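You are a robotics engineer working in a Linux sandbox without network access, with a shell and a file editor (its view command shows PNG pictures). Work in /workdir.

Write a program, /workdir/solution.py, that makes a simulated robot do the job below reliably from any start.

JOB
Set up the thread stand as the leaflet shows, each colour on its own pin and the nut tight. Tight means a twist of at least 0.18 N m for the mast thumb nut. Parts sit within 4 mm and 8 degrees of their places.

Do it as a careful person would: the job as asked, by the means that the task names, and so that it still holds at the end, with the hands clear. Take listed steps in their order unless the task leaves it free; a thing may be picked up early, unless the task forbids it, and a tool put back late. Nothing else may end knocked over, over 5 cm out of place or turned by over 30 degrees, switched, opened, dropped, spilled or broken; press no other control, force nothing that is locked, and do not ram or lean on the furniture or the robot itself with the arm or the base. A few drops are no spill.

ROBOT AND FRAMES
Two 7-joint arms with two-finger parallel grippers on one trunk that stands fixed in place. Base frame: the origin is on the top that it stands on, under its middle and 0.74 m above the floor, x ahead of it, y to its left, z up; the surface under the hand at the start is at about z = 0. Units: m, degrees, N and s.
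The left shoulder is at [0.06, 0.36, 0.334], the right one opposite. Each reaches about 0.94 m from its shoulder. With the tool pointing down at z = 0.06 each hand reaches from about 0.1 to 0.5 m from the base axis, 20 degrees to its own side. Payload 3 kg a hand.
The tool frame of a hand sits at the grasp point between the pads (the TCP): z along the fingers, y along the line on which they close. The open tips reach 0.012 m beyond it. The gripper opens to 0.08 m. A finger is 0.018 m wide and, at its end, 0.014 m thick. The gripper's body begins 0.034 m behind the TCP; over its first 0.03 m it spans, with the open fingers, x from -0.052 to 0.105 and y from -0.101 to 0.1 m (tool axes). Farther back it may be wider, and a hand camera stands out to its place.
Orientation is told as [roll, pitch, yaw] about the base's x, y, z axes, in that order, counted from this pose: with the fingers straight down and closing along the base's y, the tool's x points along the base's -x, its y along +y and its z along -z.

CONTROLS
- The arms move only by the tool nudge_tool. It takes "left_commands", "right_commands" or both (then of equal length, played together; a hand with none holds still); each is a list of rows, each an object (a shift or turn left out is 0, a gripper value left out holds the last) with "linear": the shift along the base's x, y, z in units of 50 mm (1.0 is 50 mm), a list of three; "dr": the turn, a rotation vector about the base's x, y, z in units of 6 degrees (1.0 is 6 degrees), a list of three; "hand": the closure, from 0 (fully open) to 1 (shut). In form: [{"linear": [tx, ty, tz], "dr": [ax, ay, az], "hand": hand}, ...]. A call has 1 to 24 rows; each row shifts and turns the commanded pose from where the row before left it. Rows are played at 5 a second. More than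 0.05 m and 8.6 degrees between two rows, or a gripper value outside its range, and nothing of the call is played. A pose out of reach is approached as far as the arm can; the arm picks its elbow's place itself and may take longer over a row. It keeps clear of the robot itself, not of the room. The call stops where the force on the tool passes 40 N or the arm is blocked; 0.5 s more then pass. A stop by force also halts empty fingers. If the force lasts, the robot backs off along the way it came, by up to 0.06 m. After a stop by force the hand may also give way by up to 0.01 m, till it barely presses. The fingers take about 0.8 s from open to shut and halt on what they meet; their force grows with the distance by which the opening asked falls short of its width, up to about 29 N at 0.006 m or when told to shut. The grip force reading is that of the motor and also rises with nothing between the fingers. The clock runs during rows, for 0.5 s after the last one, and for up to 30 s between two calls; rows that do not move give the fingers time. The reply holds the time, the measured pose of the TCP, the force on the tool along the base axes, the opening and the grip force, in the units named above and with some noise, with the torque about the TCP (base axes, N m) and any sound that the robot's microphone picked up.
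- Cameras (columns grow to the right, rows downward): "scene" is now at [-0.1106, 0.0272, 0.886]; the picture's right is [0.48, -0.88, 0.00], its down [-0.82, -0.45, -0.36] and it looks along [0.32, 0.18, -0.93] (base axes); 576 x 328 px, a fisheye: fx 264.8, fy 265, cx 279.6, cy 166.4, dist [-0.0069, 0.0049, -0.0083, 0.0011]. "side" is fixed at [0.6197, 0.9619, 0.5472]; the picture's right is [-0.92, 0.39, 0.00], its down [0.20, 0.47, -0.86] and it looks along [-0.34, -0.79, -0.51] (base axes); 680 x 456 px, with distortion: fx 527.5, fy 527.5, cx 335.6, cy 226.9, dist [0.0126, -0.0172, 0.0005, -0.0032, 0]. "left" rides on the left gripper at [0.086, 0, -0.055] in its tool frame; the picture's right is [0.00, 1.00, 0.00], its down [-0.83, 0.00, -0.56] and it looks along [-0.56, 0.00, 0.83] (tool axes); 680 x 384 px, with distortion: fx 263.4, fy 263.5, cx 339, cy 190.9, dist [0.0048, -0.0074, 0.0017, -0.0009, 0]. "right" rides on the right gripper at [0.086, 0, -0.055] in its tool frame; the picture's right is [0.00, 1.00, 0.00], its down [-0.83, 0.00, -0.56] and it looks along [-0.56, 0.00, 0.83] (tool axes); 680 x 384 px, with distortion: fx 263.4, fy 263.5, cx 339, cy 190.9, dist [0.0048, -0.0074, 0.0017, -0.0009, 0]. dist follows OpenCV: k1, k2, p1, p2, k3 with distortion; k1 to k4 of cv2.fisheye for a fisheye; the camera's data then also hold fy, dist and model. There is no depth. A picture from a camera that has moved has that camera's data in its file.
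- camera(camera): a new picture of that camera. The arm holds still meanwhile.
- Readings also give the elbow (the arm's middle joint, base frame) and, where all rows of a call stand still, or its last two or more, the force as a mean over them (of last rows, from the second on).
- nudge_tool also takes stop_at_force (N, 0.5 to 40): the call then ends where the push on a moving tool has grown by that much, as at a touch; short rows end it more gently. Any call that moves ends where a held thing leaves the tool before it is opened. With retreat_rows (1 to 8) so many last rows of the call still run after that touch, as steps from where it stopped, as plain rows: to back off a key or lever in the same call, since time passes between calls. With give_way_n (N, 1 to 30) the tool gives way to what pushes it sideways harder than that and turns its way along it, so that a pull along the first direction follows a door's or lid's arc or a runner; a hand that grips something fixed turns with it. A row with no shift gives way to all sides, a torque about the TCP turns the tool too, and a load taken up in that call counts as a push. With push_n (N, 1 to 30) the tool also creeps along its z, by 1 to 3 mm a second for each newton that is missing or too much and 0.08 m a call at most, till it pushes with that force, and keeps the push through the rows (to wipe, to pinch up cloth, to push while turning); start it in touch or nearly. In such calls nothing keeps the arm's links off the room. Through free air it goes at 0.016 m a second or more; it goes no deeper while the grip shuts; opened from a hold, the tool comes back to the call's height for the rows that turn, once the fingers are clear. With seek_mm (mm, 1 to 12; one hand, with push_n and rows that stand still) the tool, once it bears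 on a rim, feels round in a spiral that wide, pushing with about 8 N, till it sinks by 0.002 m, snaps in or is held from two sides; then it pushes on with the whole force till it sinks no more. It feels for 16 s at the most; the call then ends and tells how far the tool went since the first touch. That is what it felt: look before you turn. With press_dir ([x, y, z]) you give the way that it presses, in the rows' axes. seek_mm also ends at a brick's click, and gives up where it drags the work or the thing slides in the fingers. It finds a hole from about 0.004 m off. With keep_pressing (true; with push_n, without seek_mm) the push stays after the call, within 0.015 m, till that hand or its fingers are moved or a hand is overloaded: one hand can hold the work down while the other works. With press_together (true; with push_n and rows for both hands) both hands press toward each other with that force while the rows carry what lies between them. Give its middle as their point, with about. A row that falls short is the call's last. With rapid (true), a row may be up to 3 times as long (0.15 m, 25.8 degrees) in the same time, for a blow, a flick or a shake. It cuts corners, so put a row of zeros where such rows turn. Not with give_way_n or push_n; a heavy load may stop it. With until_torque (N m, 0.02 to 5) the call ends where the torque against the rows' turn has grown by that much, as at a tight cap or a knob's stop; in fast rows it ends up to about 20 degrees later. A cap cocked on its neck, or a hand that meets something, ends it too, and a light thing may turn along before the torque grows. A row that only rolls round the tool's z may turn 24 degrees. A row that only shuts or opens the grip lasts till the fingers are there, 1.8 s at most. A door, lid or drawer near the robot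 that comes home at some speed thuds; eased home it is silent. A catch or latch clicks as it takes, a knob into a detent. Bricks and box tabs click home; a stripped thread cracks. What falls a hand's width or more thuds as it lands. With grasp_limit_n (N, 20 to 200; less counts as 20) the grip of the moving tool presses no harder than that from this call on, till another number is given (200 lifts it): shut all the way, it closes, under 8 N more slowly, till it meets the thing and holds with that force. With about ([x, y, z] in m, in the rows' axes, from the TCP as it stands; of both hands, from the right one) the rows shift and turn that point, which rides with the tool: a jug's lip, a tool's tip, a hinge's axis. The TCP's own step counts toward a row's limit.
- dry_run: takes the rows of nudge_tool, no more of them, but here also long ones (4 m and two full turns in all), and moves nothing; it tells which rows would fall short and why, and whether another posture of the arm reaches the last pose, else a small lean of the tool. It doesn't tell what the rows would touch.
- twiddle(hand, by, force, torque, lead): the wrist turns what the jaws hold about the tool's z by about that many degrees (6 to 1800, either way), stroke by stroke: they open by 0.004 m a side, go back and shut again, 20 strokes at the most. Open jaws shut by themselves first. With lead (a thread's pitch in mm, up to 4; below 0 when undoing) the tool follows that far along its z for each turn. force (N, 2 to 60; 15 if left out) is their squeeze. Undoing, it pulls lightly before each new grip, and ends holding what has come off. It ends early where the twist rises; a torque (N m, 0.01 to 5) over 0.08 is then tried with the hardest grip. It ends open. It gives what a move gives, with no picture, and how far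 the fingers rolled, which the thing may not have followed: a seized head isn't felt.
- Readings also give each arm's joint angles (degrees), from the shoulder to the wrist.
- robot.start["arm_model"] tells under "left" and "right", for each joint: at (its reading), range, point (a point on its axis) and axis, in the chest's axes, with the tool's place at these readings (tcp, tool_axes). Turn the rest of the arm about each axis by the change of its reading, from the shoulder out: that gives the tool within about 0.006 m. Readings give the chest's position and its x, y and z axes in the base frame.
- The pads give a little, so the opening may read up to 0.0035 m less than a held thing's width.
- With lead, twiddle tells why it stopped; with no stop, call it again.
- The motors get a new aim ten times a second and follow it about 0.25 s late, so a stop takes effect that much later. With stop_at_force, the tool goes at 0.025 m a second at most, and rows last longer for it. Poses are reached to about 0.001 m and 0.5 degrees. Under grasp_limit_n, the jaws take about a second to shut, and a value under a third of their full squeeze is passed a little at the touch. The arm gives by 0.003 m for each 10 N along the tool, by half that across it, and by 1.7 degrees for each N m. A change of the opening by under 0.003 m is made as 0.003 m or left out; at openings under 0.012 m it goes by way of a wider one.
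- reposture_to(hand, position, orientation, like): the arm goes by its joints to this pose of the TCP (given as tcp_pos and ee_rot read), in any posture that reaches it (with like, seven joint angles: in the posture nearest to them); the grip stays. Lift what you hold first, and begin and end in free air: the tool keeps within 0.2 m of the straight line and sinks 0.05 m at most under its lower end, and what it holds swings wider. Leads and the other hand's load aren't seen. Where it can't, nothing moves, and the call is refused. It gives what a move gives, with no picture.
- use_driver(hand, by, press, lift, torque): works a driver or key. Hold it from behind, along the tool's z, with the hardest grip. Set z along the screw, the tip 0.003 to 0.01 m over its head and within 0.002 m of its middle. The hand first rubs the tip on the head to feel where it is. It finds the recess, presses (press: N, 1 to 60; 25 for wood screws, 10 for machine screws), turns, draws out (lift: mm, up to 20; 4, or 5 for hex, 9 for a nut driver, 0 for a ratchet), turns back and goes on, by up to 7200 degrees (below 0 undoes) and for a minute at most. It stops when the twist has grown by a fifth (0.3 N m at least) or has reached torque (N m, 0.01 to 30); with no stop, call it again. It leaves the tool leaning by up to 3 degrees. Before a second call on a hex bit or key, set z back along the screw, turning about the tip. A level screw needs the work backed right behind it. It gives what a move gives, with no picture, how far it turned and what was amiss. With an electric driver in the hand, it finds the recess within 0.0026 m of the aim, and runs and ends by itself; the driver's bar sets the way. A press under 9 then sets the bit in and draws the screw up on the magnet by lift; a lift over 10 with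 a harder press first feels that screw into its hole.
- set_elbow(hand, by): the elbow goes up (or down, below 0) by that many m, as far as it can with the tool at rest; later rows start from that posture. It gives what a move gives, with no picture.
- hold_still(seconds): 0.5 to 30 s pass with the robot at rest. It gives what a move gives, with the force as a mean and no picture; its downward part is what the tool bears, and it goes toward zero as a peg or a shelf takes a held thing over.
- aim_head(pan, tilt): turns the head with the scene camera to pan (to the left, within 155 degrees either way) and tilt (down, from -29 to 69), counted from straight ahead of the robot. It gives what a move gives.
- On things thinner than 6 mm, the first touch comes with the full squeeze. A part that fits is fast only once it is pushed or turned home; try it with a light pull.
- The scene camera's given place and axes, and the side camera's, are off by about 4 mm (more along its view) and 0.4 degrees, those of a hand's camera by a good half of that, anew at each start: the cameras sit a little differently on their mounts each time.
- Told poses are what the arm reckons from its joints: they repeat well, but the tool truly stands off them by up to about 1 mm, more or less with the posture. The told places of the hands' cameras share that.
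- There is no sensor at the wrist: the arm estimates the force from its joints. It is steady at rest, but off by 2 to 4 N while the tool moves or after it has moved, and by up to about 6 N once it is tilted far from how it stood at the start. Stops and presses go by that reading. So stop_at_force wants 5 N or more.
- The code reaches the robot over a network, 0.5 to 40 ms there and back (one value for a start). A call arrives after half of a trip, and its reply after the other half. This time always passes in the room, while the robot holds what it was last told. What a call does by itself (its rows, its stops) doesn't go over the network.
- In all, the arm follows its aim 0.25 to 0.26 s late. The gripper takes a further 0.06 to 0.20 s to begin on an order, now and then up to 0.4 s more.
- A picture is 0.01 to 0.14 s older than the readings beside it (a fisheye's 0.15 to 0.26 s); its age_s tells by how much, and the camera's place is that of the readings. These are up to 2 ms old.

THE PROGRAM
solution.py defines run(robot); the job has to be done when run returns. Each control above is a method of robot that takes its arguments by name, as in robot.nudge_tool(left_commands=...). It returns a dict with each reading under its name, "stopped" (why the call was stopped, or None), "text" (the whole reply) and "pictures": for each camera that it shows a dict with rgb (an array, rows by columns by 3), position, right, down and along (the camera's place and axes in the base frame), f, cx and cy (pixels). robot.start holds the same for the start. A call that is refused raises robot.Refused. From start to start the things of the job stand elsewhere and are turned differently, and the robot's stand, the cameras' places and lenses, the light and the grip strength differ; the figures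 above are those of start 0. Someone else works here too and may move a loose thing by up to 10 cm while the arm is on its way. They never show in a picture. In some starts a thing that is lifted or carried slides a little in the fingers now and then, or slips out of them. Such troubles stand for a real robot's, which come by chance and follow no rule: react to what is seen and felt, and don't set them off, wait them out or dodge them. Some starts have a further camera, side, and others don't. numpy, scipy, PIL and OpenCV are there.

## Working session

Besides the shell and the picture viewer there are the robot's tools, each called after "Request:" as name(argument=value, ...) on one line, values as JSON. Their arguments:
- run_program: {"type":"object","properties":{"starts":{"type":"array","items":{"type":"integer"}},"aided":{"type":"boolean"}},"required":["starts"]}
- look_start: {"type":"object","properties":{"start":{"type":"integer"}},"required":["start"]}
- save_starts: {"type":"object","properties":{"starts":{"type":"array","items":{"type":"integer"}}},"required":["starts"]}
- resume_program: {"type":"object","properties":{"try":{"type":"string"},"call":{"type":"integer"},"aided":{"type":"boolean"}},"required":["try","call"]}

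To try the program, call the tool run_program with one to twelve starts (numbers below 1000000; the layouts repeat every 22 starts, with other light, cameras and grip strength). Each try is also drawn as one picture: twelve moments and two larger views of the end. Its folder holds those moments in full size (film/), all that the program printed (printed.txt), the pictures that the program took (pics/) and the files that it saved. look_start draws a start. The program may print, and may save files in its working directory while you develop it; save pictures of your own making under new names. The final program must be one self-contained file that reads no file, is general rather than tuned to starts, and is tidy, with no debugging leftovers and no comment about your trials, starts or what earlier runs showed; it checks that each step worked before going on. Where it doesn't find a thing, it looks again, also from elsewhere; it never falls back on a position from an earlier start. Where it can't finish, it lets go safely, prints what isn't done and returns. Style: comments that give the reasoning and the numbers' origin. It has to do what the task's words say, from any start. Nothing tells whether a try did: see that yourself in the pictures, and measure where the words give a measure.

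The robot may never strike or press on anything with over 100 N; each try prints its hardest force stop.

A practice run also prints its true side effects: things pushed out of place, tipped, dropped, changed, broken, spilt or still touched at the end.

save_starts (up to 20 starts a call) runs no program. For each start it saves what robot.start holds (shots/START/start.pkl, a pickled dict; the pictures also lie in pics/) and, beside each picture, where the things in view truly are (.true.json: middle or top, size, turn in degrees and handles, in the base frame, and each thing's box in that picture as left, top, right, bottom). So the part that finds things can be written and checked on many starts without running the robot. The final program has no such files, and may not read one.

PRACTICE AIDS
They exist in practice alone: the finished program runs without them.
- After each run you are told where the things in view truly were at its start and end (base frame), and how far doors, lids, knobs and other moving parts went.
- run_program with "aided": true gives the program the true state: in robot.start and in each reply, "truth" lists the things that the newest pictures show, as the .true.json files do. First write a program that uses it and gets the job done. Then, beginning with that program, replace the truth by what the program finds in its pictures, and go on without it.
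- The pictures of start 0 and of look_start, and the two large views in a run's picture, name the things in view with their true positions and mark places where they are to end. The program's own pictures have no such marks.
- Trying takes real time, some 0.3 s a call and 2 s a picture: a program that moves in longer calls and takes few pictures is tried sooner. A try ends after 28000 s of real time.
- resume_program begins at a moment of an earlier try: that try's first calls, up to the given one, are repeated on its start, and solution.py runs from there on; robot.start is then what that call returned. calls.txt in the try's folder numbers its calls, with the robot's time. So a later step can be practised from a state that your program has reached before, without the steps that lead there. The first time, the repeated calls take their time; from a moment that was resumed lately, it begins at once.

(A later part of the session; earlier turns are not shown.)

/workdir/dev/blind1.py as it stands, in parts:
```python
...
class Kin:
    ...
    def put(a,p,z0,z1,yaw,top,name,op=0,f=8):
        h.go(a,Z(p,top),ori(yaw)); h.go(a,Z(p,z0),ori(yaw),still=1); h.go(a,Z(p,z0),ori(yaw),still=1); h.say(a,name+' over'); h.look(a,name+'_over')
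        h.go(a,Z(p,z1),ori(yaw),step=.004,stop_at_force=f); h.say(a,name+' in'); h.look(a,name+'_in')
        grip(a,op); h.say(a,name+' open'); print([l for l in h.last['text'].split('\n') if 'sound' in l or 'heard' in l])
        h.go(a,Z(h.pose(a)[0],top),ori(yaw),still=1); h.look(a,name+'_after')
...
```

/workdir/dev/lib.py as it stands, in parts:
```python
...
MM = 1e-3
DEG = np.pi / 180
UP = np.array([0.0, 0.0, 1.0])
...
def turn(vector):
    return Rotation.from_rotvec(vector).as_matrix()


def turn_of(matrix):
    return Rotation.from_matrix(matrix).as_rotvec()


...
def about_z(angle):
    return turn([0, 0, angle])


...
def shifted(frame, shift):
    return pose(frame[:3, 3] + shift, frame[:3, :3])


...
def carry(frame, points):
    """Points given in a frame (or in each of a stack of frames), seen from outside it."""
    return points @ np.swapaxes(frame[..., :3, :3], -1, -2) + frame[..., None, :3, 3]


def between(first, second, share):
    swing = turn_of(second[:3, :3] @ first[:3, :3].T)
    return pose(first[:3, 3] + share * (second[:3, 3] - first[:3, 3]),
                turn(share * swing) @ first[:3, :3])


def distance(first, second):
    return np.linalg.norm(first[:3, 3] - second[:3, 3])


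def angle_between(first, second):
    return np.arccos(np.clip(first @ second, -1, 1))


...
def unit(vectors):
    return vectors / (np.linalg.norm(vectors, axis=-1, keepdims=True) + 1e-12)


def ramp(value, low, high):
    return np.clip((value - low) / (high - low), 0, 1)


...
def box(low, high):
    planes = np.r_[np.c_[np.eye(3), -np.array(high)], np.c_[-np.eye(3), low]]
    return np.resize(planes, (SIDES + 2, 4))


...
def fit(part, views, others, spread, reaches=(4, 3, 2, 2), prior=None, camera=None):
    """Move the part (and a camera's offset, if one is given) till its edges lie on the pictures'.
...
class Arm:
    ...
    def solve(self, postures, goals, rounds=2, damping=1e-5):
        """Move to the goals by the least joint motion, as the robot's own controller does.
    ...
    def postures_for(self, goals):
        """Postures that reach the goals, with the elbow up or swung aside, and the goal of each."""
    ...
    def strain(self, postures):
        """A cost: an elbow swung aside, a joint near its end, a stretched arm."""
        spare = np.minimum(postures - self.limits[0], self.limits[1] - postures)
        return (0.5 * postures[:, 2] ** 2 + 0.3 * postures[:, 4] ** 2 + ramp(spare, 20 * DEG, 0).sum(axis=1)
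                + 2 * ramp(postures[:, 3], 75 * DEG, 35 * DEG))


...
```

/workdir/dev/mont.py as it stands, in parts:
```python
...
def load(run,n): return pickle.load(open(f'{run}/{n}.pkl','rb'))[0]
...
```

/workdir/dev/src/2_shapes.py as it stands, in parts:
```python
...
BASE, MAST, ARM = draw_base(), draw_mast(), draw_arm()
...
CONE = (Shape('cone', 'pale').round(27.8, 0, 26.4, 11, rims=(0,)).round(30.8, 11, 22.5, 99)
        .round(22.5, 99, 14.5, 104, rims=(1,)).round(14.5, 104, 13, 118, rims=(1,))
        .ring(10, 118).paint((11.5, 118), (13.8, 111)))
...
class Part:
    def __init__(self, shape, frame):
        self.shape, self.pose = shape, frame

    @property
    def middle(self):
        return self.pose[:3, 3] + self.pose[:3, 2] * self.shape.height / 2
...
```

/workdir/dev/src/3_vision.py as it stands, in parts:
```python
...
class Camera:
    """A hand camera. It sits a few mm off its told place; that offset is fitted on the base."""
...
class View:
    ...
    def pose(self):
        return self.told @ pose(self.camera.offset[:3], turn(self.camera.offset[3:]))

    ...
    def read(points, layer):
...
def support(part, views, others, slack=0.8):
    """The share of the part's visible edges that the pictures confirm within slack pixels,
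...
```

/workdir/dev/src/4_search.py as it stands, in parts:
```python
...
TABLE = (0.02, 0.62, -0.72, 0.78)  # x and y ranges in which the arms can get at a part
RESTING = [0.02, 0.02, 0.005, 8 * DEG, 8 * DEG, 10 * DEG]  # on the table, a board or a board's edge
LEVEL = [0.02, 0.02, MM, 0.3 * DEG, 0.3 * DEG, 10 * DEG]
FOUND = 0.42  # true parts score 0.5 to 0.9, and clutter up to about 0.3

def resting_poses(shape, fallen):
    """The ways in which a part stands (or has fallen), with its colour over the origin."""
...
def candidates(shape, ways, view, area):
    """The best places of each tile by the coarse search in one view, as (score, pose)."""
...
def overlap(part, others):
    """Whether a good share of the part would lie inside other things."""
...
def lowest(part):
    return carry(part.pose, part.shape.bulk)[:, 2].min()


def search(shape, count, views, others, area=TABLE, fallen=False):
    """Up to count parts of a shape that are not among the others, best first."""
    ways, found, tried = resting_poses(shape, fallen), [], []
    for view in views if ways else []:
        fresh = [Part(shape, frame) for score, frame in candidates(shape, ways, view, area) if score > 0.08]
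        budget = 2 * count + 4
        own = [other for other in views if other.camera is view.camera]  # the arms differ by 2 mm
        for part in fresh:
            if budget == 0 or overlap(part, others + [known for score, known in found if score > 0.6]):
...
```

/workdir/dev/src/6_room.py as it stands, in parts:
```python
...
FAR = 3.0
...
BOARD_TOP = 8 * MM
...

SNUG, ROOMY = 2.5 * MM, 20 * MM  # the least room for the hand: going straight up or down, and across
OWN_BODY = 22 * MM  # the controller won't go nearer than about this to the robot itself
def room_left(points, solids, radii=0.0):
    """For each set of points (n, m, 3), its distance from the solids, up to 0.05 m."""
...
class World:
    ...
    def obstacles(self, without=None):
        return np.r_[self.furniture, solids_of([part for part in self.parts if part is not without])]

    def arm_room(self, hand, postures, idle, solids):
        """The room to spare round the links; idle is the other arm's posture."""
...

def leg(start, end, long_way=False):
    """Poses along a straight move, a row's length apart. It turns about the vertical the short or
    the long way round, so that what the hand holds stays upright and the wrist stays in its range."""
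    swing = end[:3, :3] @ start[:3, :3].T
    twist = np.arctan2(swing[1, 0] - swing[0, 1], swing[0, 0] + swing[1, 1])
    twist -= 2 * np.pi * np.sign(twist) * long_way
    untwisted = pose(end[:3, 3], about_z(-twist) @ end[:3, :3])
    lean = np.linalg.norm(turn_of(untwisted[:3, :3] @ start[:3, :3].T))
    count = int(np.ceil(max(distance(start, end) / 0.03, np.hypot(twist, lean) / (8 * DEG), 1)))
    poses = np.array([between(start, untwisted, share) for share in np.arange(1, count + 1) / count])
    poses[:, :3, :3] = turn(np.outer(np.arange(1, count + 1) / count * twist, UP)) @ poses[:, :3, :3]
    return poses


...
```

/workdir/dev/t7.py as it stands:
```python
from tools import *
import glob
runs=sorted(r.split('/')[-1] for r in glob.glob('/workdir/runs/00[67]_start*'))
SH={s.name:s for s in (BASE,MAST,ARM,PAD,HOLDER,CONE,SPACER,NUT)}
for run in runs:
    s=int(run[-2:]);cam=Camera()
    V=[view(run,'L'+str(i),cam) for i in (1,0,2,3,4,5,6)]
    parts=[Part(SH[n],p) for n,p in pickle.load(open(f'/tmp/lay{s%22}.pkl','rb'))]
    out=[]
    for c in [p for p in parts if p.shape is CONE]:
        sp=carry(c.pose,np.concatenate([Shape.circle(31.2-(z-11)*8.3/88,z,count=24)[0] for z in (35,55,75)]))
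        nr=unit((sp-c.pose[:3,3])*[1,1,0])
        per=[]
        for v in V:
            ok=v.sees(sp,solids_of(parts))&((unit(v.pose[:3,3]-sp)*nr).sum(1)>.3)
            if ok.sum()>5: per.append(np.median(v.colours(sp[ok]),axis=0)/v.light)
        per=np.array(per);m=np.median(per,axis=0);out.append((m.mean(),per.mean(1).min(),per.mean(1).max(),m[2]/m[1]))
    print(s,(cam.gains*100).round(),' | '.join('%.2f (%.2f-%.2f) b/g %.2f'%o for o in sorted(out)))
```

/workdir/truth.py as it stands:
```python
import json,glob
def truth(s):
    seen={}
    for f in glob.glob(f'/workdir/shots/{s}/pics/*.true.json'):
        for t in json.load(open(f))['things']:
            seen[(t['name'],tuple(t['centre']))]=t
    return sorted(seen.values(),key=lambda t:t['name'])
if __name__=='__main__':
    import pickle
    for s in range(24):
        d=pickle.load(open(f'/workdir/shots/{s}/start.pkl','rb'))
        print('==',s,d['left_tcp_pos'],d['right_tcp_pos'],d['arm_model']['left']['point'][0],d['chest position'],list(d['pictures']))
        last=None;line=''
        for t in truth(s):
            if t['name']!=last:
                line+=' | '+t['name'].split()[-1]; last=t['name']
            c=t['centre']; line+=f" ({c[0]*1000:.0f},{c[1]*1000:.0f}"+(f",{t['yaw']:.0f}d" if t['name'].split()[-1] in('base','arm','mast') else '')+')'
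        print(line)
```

```bash
cd /workdir/dev && sed -i 's/for z in (35,55,75)\]))/for z in ()]+[Shape.circle(18.5,101.6,count=24)[0]]))/; s/&((unit(v.pose\[:3,3\]-sp)\*nr).sum(1)>.3)//' t7.py && OMP_NUM_THREADS=1 python3 t7.py
```

```text
22 [ 97.  99. 105.] 0.19 (0.17-0.20) b/g 1.02 | 0.33 (0.23-0.43) b/g 0.64 | 0.67 (0.60-0.72) b/g 0.72 | 1.10 (0.94-1.33) b/g 1.01
23 [ 97.  97. 107.] 0.18 (0.16-0.22) b/g 0.55 | 0.20 (0.17-0.21) b/g 1.07 | 0.65 (0.62-0.69) b/g 0.71 | 0.90 (0.82-1.27) b/g 1.00
24 [ 98.  98. 104.] 0.18 (0.17-0.20) b/g 1.06 | 0.26 (0.20-0.41) b/g 0.60 | 0.62 (0.55-0.62) b/g 0.71 | 0.96 (0.85-1.46) b/g 1.01
25 [ 98.  98. 105.] 0.17 (0.14-0.21) b/g 1.05 | 0.26 (0.23-0.39) b/g 0.61 | 0.64 (0.62-0.72) b/g 0.73 | 0.86 (0.79-0.97) b/g 0.99
26 [ 92.  98. 112.] 0.17 (0.15-0.17) b/g 0.99 | 0.32 (0.24-0.39) b/g 0.58 | 0.68 (0.48-0.72) b/g 0.69 | 1.10 (0.97-1.20) b/g 1.02
27 [ 99.  98. 103.] 0.20 (0.18-0.23) b/g 0.99 | 0.32 (0.24-0.42) b/g 0.67 | 0.62 (0.61-0.70) b/g 0.75 | 1.03 (0.92-1.15) b/g 1.01
28 [ 98.  97. 106.] 0.17 (0.16-0.22) b/g 1.06 | 0.30 (0.22-0.43) b/g 0.65 | 0.60 (0.56-0.64) b/g 0.71 | 0.77 (0.68-0.99) b/g 0.99
29 [ 94.  98. 109.] 0.23 (0.18-0.28) b/g 1.07 | 0.24 (0.21-0.36) b/g 0.59 | 0.67 (0.62-0.73) b/g 0.72 | 1.12 (1.03-1.45) b/g 1.01
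30 [ 94.  98. 109.] 0.27 (0.17-0.37) b/g 1.02 | 0.36 (0.26-0.55) b/g 0.62 | 0.62 (0.27-1.00) b/g 0.99 | 0.70 (0.66-0.73) b/g 0.71
31 [ 97.  99. 103.] 0.15 (0.14-0.25) b/g 1.04 | 0.29 (0.24-0.42) b/g 0.61 | 0.66 (0.64-0.72) b/g 0.70 | 0.87 (0.75-1.10) b/g 0.99
32 [ 97.  98. 106.] 0.24 (0.24-0.24) b/g 1.02 | 0.35 (0.29-0.86) b/g 0.64 | 0.65 (0.52-0.69) b/g 0.74 | 0.71 (0.65-0.80) b/g 0.97
33 [ 97.  99. 104.] 0.16 (0.14-0.18) b/g 1.06 | 0.32 (0.20-0.79) b/g 0.70 | 0.67 (0.66-0.75) b/g 0.71 | 0.76 (0.51-1.29) b/g 0.97
34 [ 94.  97. 110.] 0.21 (0.19-0.22) b/g 1.05 | 0.23 (0.22-0.24) b/g 0.58 | 0.63 (0.47-0.71) b/g 0.70 | 0.71 (0.65-0.96) b/g 0.95
35 [ 91.  98. 114.] 0.19 (0.14-0.29) b/g 1.00 | 0.23 (0.22-0.35) b/g 0.55 | 0.67 (0.59-0.70) b/g 0.68 | 0.80 (0.69-1.23) b/g 0.98
36 [ 93.  98. 110.] 0.20 (0.16-0.24) b/g 1.06 | 0.34 (0.32-0.47) b/g 0.70 | 0.68 (0.67-0.68) b/g 0.73 | 0.81 (0.61-1.22) b/g 1.01
37 [ 95.  98. 108.] 0.24 (0.14-0.55) b/g 1.01 | 0.36 (0.26-0.53) b/g 0.69 | 0.69 (0.69-0.70) b/g 0.72 | 0.79 (0.67-1.33) b/g 0.98
38 [ 92.  99. 111.] 0.20 (0.15-0.25) b/g 1.12 | 0.35 (0.27-0.43) b/g 0.61 | 0.74 (0.66-0.79) b/g 0.73 | 0.76 (0.70-0.85) b/g 0.99
39 [ 96.  97. 108.] 0.20 (0.18-0.20) b/g 1.05 | 0.31 (0.27-0.45) b/g 0.62 | 0.70 (0.65-0.71) b/g 0.70 | 0.98 (0.84-1.43) b/g 1.01
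40 [ 92.  98. 112.] 0.22 (0.22-0.22) b/g 1.10 | 0.24 (0.22-0.31) b/g 0.57 | 0.67 (0.67-0.67) b/g 0.75 | 1.00 (0.80-1.22) b/g 1.03
41 [ 96.  96. 109.] 0.18 (0.15-0.21) b/g 1.06 | 0.30 (0.25-0.46) b/g 0.62 | 0.63 (0.57-0.70) b/g 0.71 | 0.72 (0.61-1.06) b/g 0.98
42 [ 94.  98. 109.] 0.16 (0.13-0.22) b/g 1.06 | 0.21 (0.19-0.31) b/g 0.54 | 0.65 (0.60-0.67) b/g 0.70 | 1.16 (0.97-1.23) b/g 1.04
43 [ 98.  99. 104.] 0.15 (0.13-0.17) b/g 1.04 | 0.31 (0.27-0.44) b/g 0.62 | 0.70 (0.64-0.73) b/g 0.70 | 0.81 (0.61-1.28) b/g 0.98
```

```bash
cd /workdir && cat dev/build.py && python3 - <<'E'
p='dev/src/6_room.py';s=open(p).read()
a=s.index('def leg(');
s=s[:a]+'''def leg(start, end, step=0.03, long_way=False):
    """Poses along a straight move, a row's length apart. It turns about the vertical the short or
    the long way round, so that what the hand holds stays upright and the wrist stays in its range."""
    swing = end[:3, :3] @ start[:3, :3].T
    twist = np.arctan2(swing[1, 0] - swing[0, 1], swing[0, 0] + swing[1, 1])
    twist -= 2 * np.pi * np.sign(twist) * long_way
    untwisted = pose(end[:3, 3], about_z(-twist) @ end[:3, :3])
    lean = np.linalg.norm(turn_of(untwisted[:3, :3] @ start[:3, :3].T))
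    count = int(np.ceil(max(distance(start, end) / step, np.hypot(twist, lean) / (7.5 * DEG), 1)))
    poses = np.array([between(start, untwisted, share) for share in np.arange(1, count + 1) / count])
    poses[:, :3, :3] = turn(np.outer(np.arange(1, count + 1) / count * twist, UP)) @ poses[:, :3, :3]
    return poses


def at_height(frame, z):
    return shifted(frame, UP * (z - frame[2, 3]))


def station(tool, cloud, level):
    """The tool's pose, raised till the cloud is clear of the level and of all that might be loose."""
    return shifted(tool, UP * max(0, max(level, LOOSE_TOP) + ROOMY + 2 * MM - carry(tool, cloud)[:, 2].min()))


class Planner:
    """Plans for one hand while the other arm stands still."""

    def __init__(self, world, hand, idle, without=None):
        self.world, self.hand, self.idle = world, hand, idle
        self.arm, self.solids = world.arms[hand], world.obstacles(without)

    def room(self, postures):
        return self.world.arm_room(self.hand, postures, self.idle, self.solids)

    def stances(self, tools, costs, tops):
        """The ways to hold one of some tool poses, coming down to it from its top pose.

        Each is (cost, the pose's index, the posture at the top); the cheapest come first.
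        """
        if len(tools) == 0:
            return []
        tools, tops = np.array(tools), np.array(tops)
        postures, which = self.arm.postures_for(tools)
        cost, room = np.array(costs)[which] + self.arm.strain(postures), np.ones(len(which))
        for share in (0, 0.25, 0.5, 0.75, 1):
            keep = np.argsort(np.where(room > 0, cost, np.inf))[:min(40 if share else 200, (room > 0).sum())]
            if len(keep) == 0:
                return []
            which, cost = which[keep], cost[keep]
            postures, reached = self.arm.solve(postures[keep], (tools + share * (tops - tools))[which], rounds=3)
            room = np.where(reached, np.minimum(room[keep], self.room(postures)), -1)
        cost += 2 * ramp(room, 0.02, 0)
        return [(cost[k], which[k], postures[k]) for k in np.argsort(cost) if room[k] > 0]

    def follow(self, posture, poses, least=0.0):
        """The posture after the tool has gone through the poses, or None if the arm can't follow."""
        postures = [posture[None]]
        for goal in poses:
            after, reached = self.arm.solve(postures[-1], goal, rounds=3)
            if not reached[0] and len(postures) > 2 or abs(after - postures[-1]).max() > 25 * DEG:
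                return None
            postures.append(after)
        if len(poses) and self.room(np.concatenate(postures[1:])).min() < least:
            return None
        return postures[-1][0]

    def swing(self, posture, wanted, tool):
        """Postures, 20 degrees apart at most, that take the elbow over while the tool stays put."""
        steps = []
        for _ in range(10):
            gap = abs(wanted - posture).max()
            if gap < 6 * DEG:
                return steps
            after, reached = self.arm.solve((posture + (wanted - posture) * min(1, 20 * DEG / gap))[None], tool, rounds=4)
            if not reached[0] or self.room(after)[0] < 0 or abs(after[0] - posture).max() < 2 * DEG:
                return None
            posture = after[0]
            steps.append(posture)
        return None

    def route(self, posture, start, goal, wanted, cloud, onward):
        """A way up, across and down to the goal, from where the arm can go on to the onward pose.

        cloud holds the points of the hand and its load, and wanted is a posture
        that does it. The result is a list of steps, each either an array of poses
        or a list of postures; None if there is no way.
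        """
        snug = min(SNUG, room_left(carry(start[None], cloud), self.solids)[0] - MM)
        level = max(station(start, cloud, 0)[2, 3], goal[2, 3])
        front = self.arm.shoulder[:2] + 0.42 * unit(goal[:2, 3] + start[:2, 3] - 2 * self.arm.shoulder[:2])
        for detour in (None, front, np.array([0.36, 0.0])):
            for height in np.r_[level, np.arange(level + 0.03, 0.47, 0.03)]:
                high, over = at_height(start, height), at_height(goal, height)
                rise, fall = leg(start, high), leg(over, goal)
                if room_left(carry(np.r_[rise, fall], cloud), self.solids).min() < snug:
                    continue
                for long_way in (False, True):
                    across = leg(high, over, long_way=long_way)
                    if detour is not None:
                        half = across[len(across) // 2].copy()
                        half[:2, 3] = detour
                        across = np.r_[leg(high, half), leg(half, over)]
                    steps = self.join(posture, wanted, (rise, across, fall, leg(goal, onward)), cloud)
                    if steps:
                        return steps
        return None

    def join(self, posture, wanted, legs, cloud):
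        """The legs as steps, with a swing of the elbow before or after the way across if it needs one."""
        rise, across, fall, onward = legs
        path, change = np.r_[rise[-1:], across], wanted - posture
        twist = turn_of(path[1:, :3, :3] @ path[:-1, :3, :3].swapaxes(1, 2))[:, 2].sum()
        if abs(change[0] + change[2] - change[6] - twist) > np.pi:
            return None  # the wrist rolls against the tool's turn: that rules out one way round
        if room_left(carry(path, cloud), np.r_[self.solids, LOOSE[None]]).min() < ROOMY - 2 * MM:
            return None
        least = min(0.0, self.room(posture[None])[0] - 2 * MM)
        risen = self.follow(posture, rise, least)
        over = self.follow(wanted, np.r_[fall[-2::-1], across[-1:]])
        if risen is None or over is None:
            return None
        arrived = self.follow(risen, across, least)
        if arrived is not None:
            if abs(arrived - over).max() < 25 * DEG and self.follow(arrived, np.r_[fall, onward], 0.01) is not None:
                return [np.r_[rise, across, fall]]
            swing = self.swing(arrived, over, across[-1])
            if swing is not None:
                return [np.r_[rise, across], swing, fall]
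        ready = self.follow(over, path[-2::-1])
        swing = None if ready is None else self.swing(risen, ready, rise[-1])
        return None if swing is None else [rise, swing, np.r_[across, fall]]
'''
s=s.replace('''SNUG, ROOMY =''','''# Anything loose may have been moved since it was last seen, so the hands cross above all of it.
LOOSE_TOP = BOARD_TOP + CONE.height
LOOSE = box([-FAR, -FAR, -1], [FAR, FAR, LOOSE_TOP])
SNUG, ROOMY =''')
open(p,'w').write(s)

p='dev/src/4_search.py';s=open(p).read()
a=s.index('def search(')
s=s[:a]+'''def levelled(frame):
    axis = frame[:3, 2] * np.sign(frame[2, 2])
    return pose(frame[:3, 3], turn(np.cross(axis, UP) / np.sinc(angle_between(axis, UP) / np.pi)) @ frame[:3, :3])


def best_fit(part, views, others, trials, reaches=(4, 3, 2, 2), slack=1.0, enough=2.0):
    """Fit from each (start pose, spread, bonus) and keep the best; returns its support."""
    best = None
    for start, spread, bonus in trials:
        part.pose = start
        fit(part, views, others, spread, reaches)
        score, shown = support(part, views, others, slack)
        if best is None or score + bonus > best[0]:
            best = score + bonus, part.pose, score, shown
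        if score > enough:
            break
    _, part.pose, part.score, shown = best
    return part.score, shown


def settle(part, views, others, reaches=(4, 3, 2, 2)):
    """Fit a part that rests somewhere. A flat part's two rims are easily mixed up into a false
    tilt, so it is also fitted as standing level, and that is preferred."""
    trials = [(part.pose, RESTING, 0)]
    if part.shape is BASE:
        trials = [(part.pose, LEVEL, 0)]
    elif abs(part.pose[2, 2]) > np.cos(25 * DEG):
        trials.append((levelled(part.pose), STANDING, 0.04))
    return best_fit(part, views, others, trials, reaches, slack=1.5 if part.shape is BASE else 1)


def search(shape, count, views, others, area=TABLE, fallen=False):
    """Up to count parts of a shape that are not among the others, best first."""
    ways, found, tried = resting_poses(shape, fallen), [], []
    for view in views if ways else []:
        fresh = [Part(shape, frame) for score, frame in candidates(shape, ways, view, area) if score > 0.08]
        budget = 2 * count + 4
        own = [other for other in views if other.camera is view.camera]  # the arms differ by 2 mm
        for part in fresh:
            if budget == 0 or overlap(part, others + [known for known in found if known.score > SURE]):
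                continue
            if any(distance(part.pose, old) < 5 * MM and abs(part.pose - old).max() < 0.05 for old in tried):
                continue
            budget -= 1
            tried.append(part.pose)
            fit(part, [view], others, LEVEL, reaches=(6, 4, 3) if shape is BASE else (3,))
            score, shown = settle(part, own, others, reaches=(6, 4, 3, 2))
            if (score > FOUND and shown > min(1.15, 0.5 * len(own)) and -6 * MM < lowest(part) < 0.03
                    and not overlap(part, others)):
                found.append(part)
        found = distinct(found)
        if sum(part.score > SURE for part in found) >= count:
            break
    return found[:count]


def distinct(parts):
    """The parts, best first, without those that stand where a better one does."""
    kept = []
    for part in sorted(parts, key=lambda part: -part.score):
        if not any(np.linalg.norm(part.middle - known.middle) < 0.018 or overlap(part, [known]) for known in kept):
            kept.append(part)
    return kept
'''
s=s.replace('''LEVEL = [''','''STANDING = [0.02, 0.02, 0.005, 0.1 * DEG, 0.1 * DEG, 10 * DEG]
LEVEL = [''')
s=s.replace("FOUND = 0.42  # true parts score 0.5 to 0.9, and clutter up to about 0.3","FOUND, SURE = 0.42, 0.65  # a part's support is 0.5 to 0.95; clutter reaches 0.3, rarely 0.6")
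open(p,'w').write(s)

p='dev/src/2_shapes.py';s=open(p).read()
s=s.replace('''        self.shape, self.pose = shape, frame
''','''        self.shape, self.pose = shape, frame
        self.score = 0.0  # how well the last pictures bore it out
        self.tints = []  # a cone's thread, as each picture showed it
''')
open(p,'w').write(s)
E
python3 dev/build.py; cat > dev/t8.py <<'E'
from tools import *
from truth import truth
import glob
runs=sorted(r.split('/')[-1] for r in glob.glob('/workdir/runs/00[67]_start*'))
for run in runs[:3]:
    for h in 'LR':
        for i in range(7):
            try: v=view(run,h+str(i),Camera())
            except FileNotFoundError: continue
            print(run,h,i,v.pose[:3,3]*1e3,v.pose[:3,2]*100)
    print(pickle.load(open('/workdir/shots/%s/start.pkl'%run[-2:],'rb'))['pictures'].keys())
E
cd dev; python3 t8.py | head -16
```

```text
import glob,sys
src=''.join(open(f).read() for f in sorted(glob.glob('/workdir/dev/src/[0-9]*.py')))
open('/workdir/dev/lib.py','w').write(src)
if len(sys.argv)>1:
    extra='' if sys.argv[1]=='final' else open(sys.argv[1]).read()
    open('/workdir/solution.py','w').write(src+extra)
006_start22 L 0 [299.5 279.8 459.7] [  -0.    0. -100.]
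006_start22 L 1 [359.6 433.4 360.4] [  -0.2   -0.  -100. ]
006_start22 L 2 [219.8 303.  358.7] [ 24.6   0.5 -96.9]
006_start22 L 3 [320.2 228.7 255.7] [ 11.3 -31.8 -94.1]
006_start22 L 4 [235.2 113.6 237.9] [ 46.8  17.1 -86.7]
006_start22 L 5 [313.5 354.  255.1] [ 56.2   0.1 -82.7]
006_start22 L 6 [264.2 532.7 254.8] [ 56.3   0.1 -82.7]
006_start22 R 0 [ 299.1 -359.8  458.9] [   0.3    0.3 -100. ]
006_start22 R 1 [ 399.7 -145.7  370. ] [  -0.2   -0.2 -100. ]
006_start22 R 2 [219.7 -67.  358.9] [ 24.    0.3 -97.1]
006_start22 R 3 [319.4  77.1 254.5] [ 11.1  32.3 -94. ]
006_start22 R 4 [235.2 196.6 237.7] [ 47.  -17.6 -86.5]
006_start22 R 5 [370.9 152.5 241.9] [ 80.9   0.3 -58.7]
dict_keys(['scene', 'right', 'left', 'side'])
006_start23 L 0 [299.9 280.8 460. ] [   0.1    0.1 -100. ]
006_start23 L 1 [360.9 331.3 359.7] [  -0.     0.1 -100. ]
```

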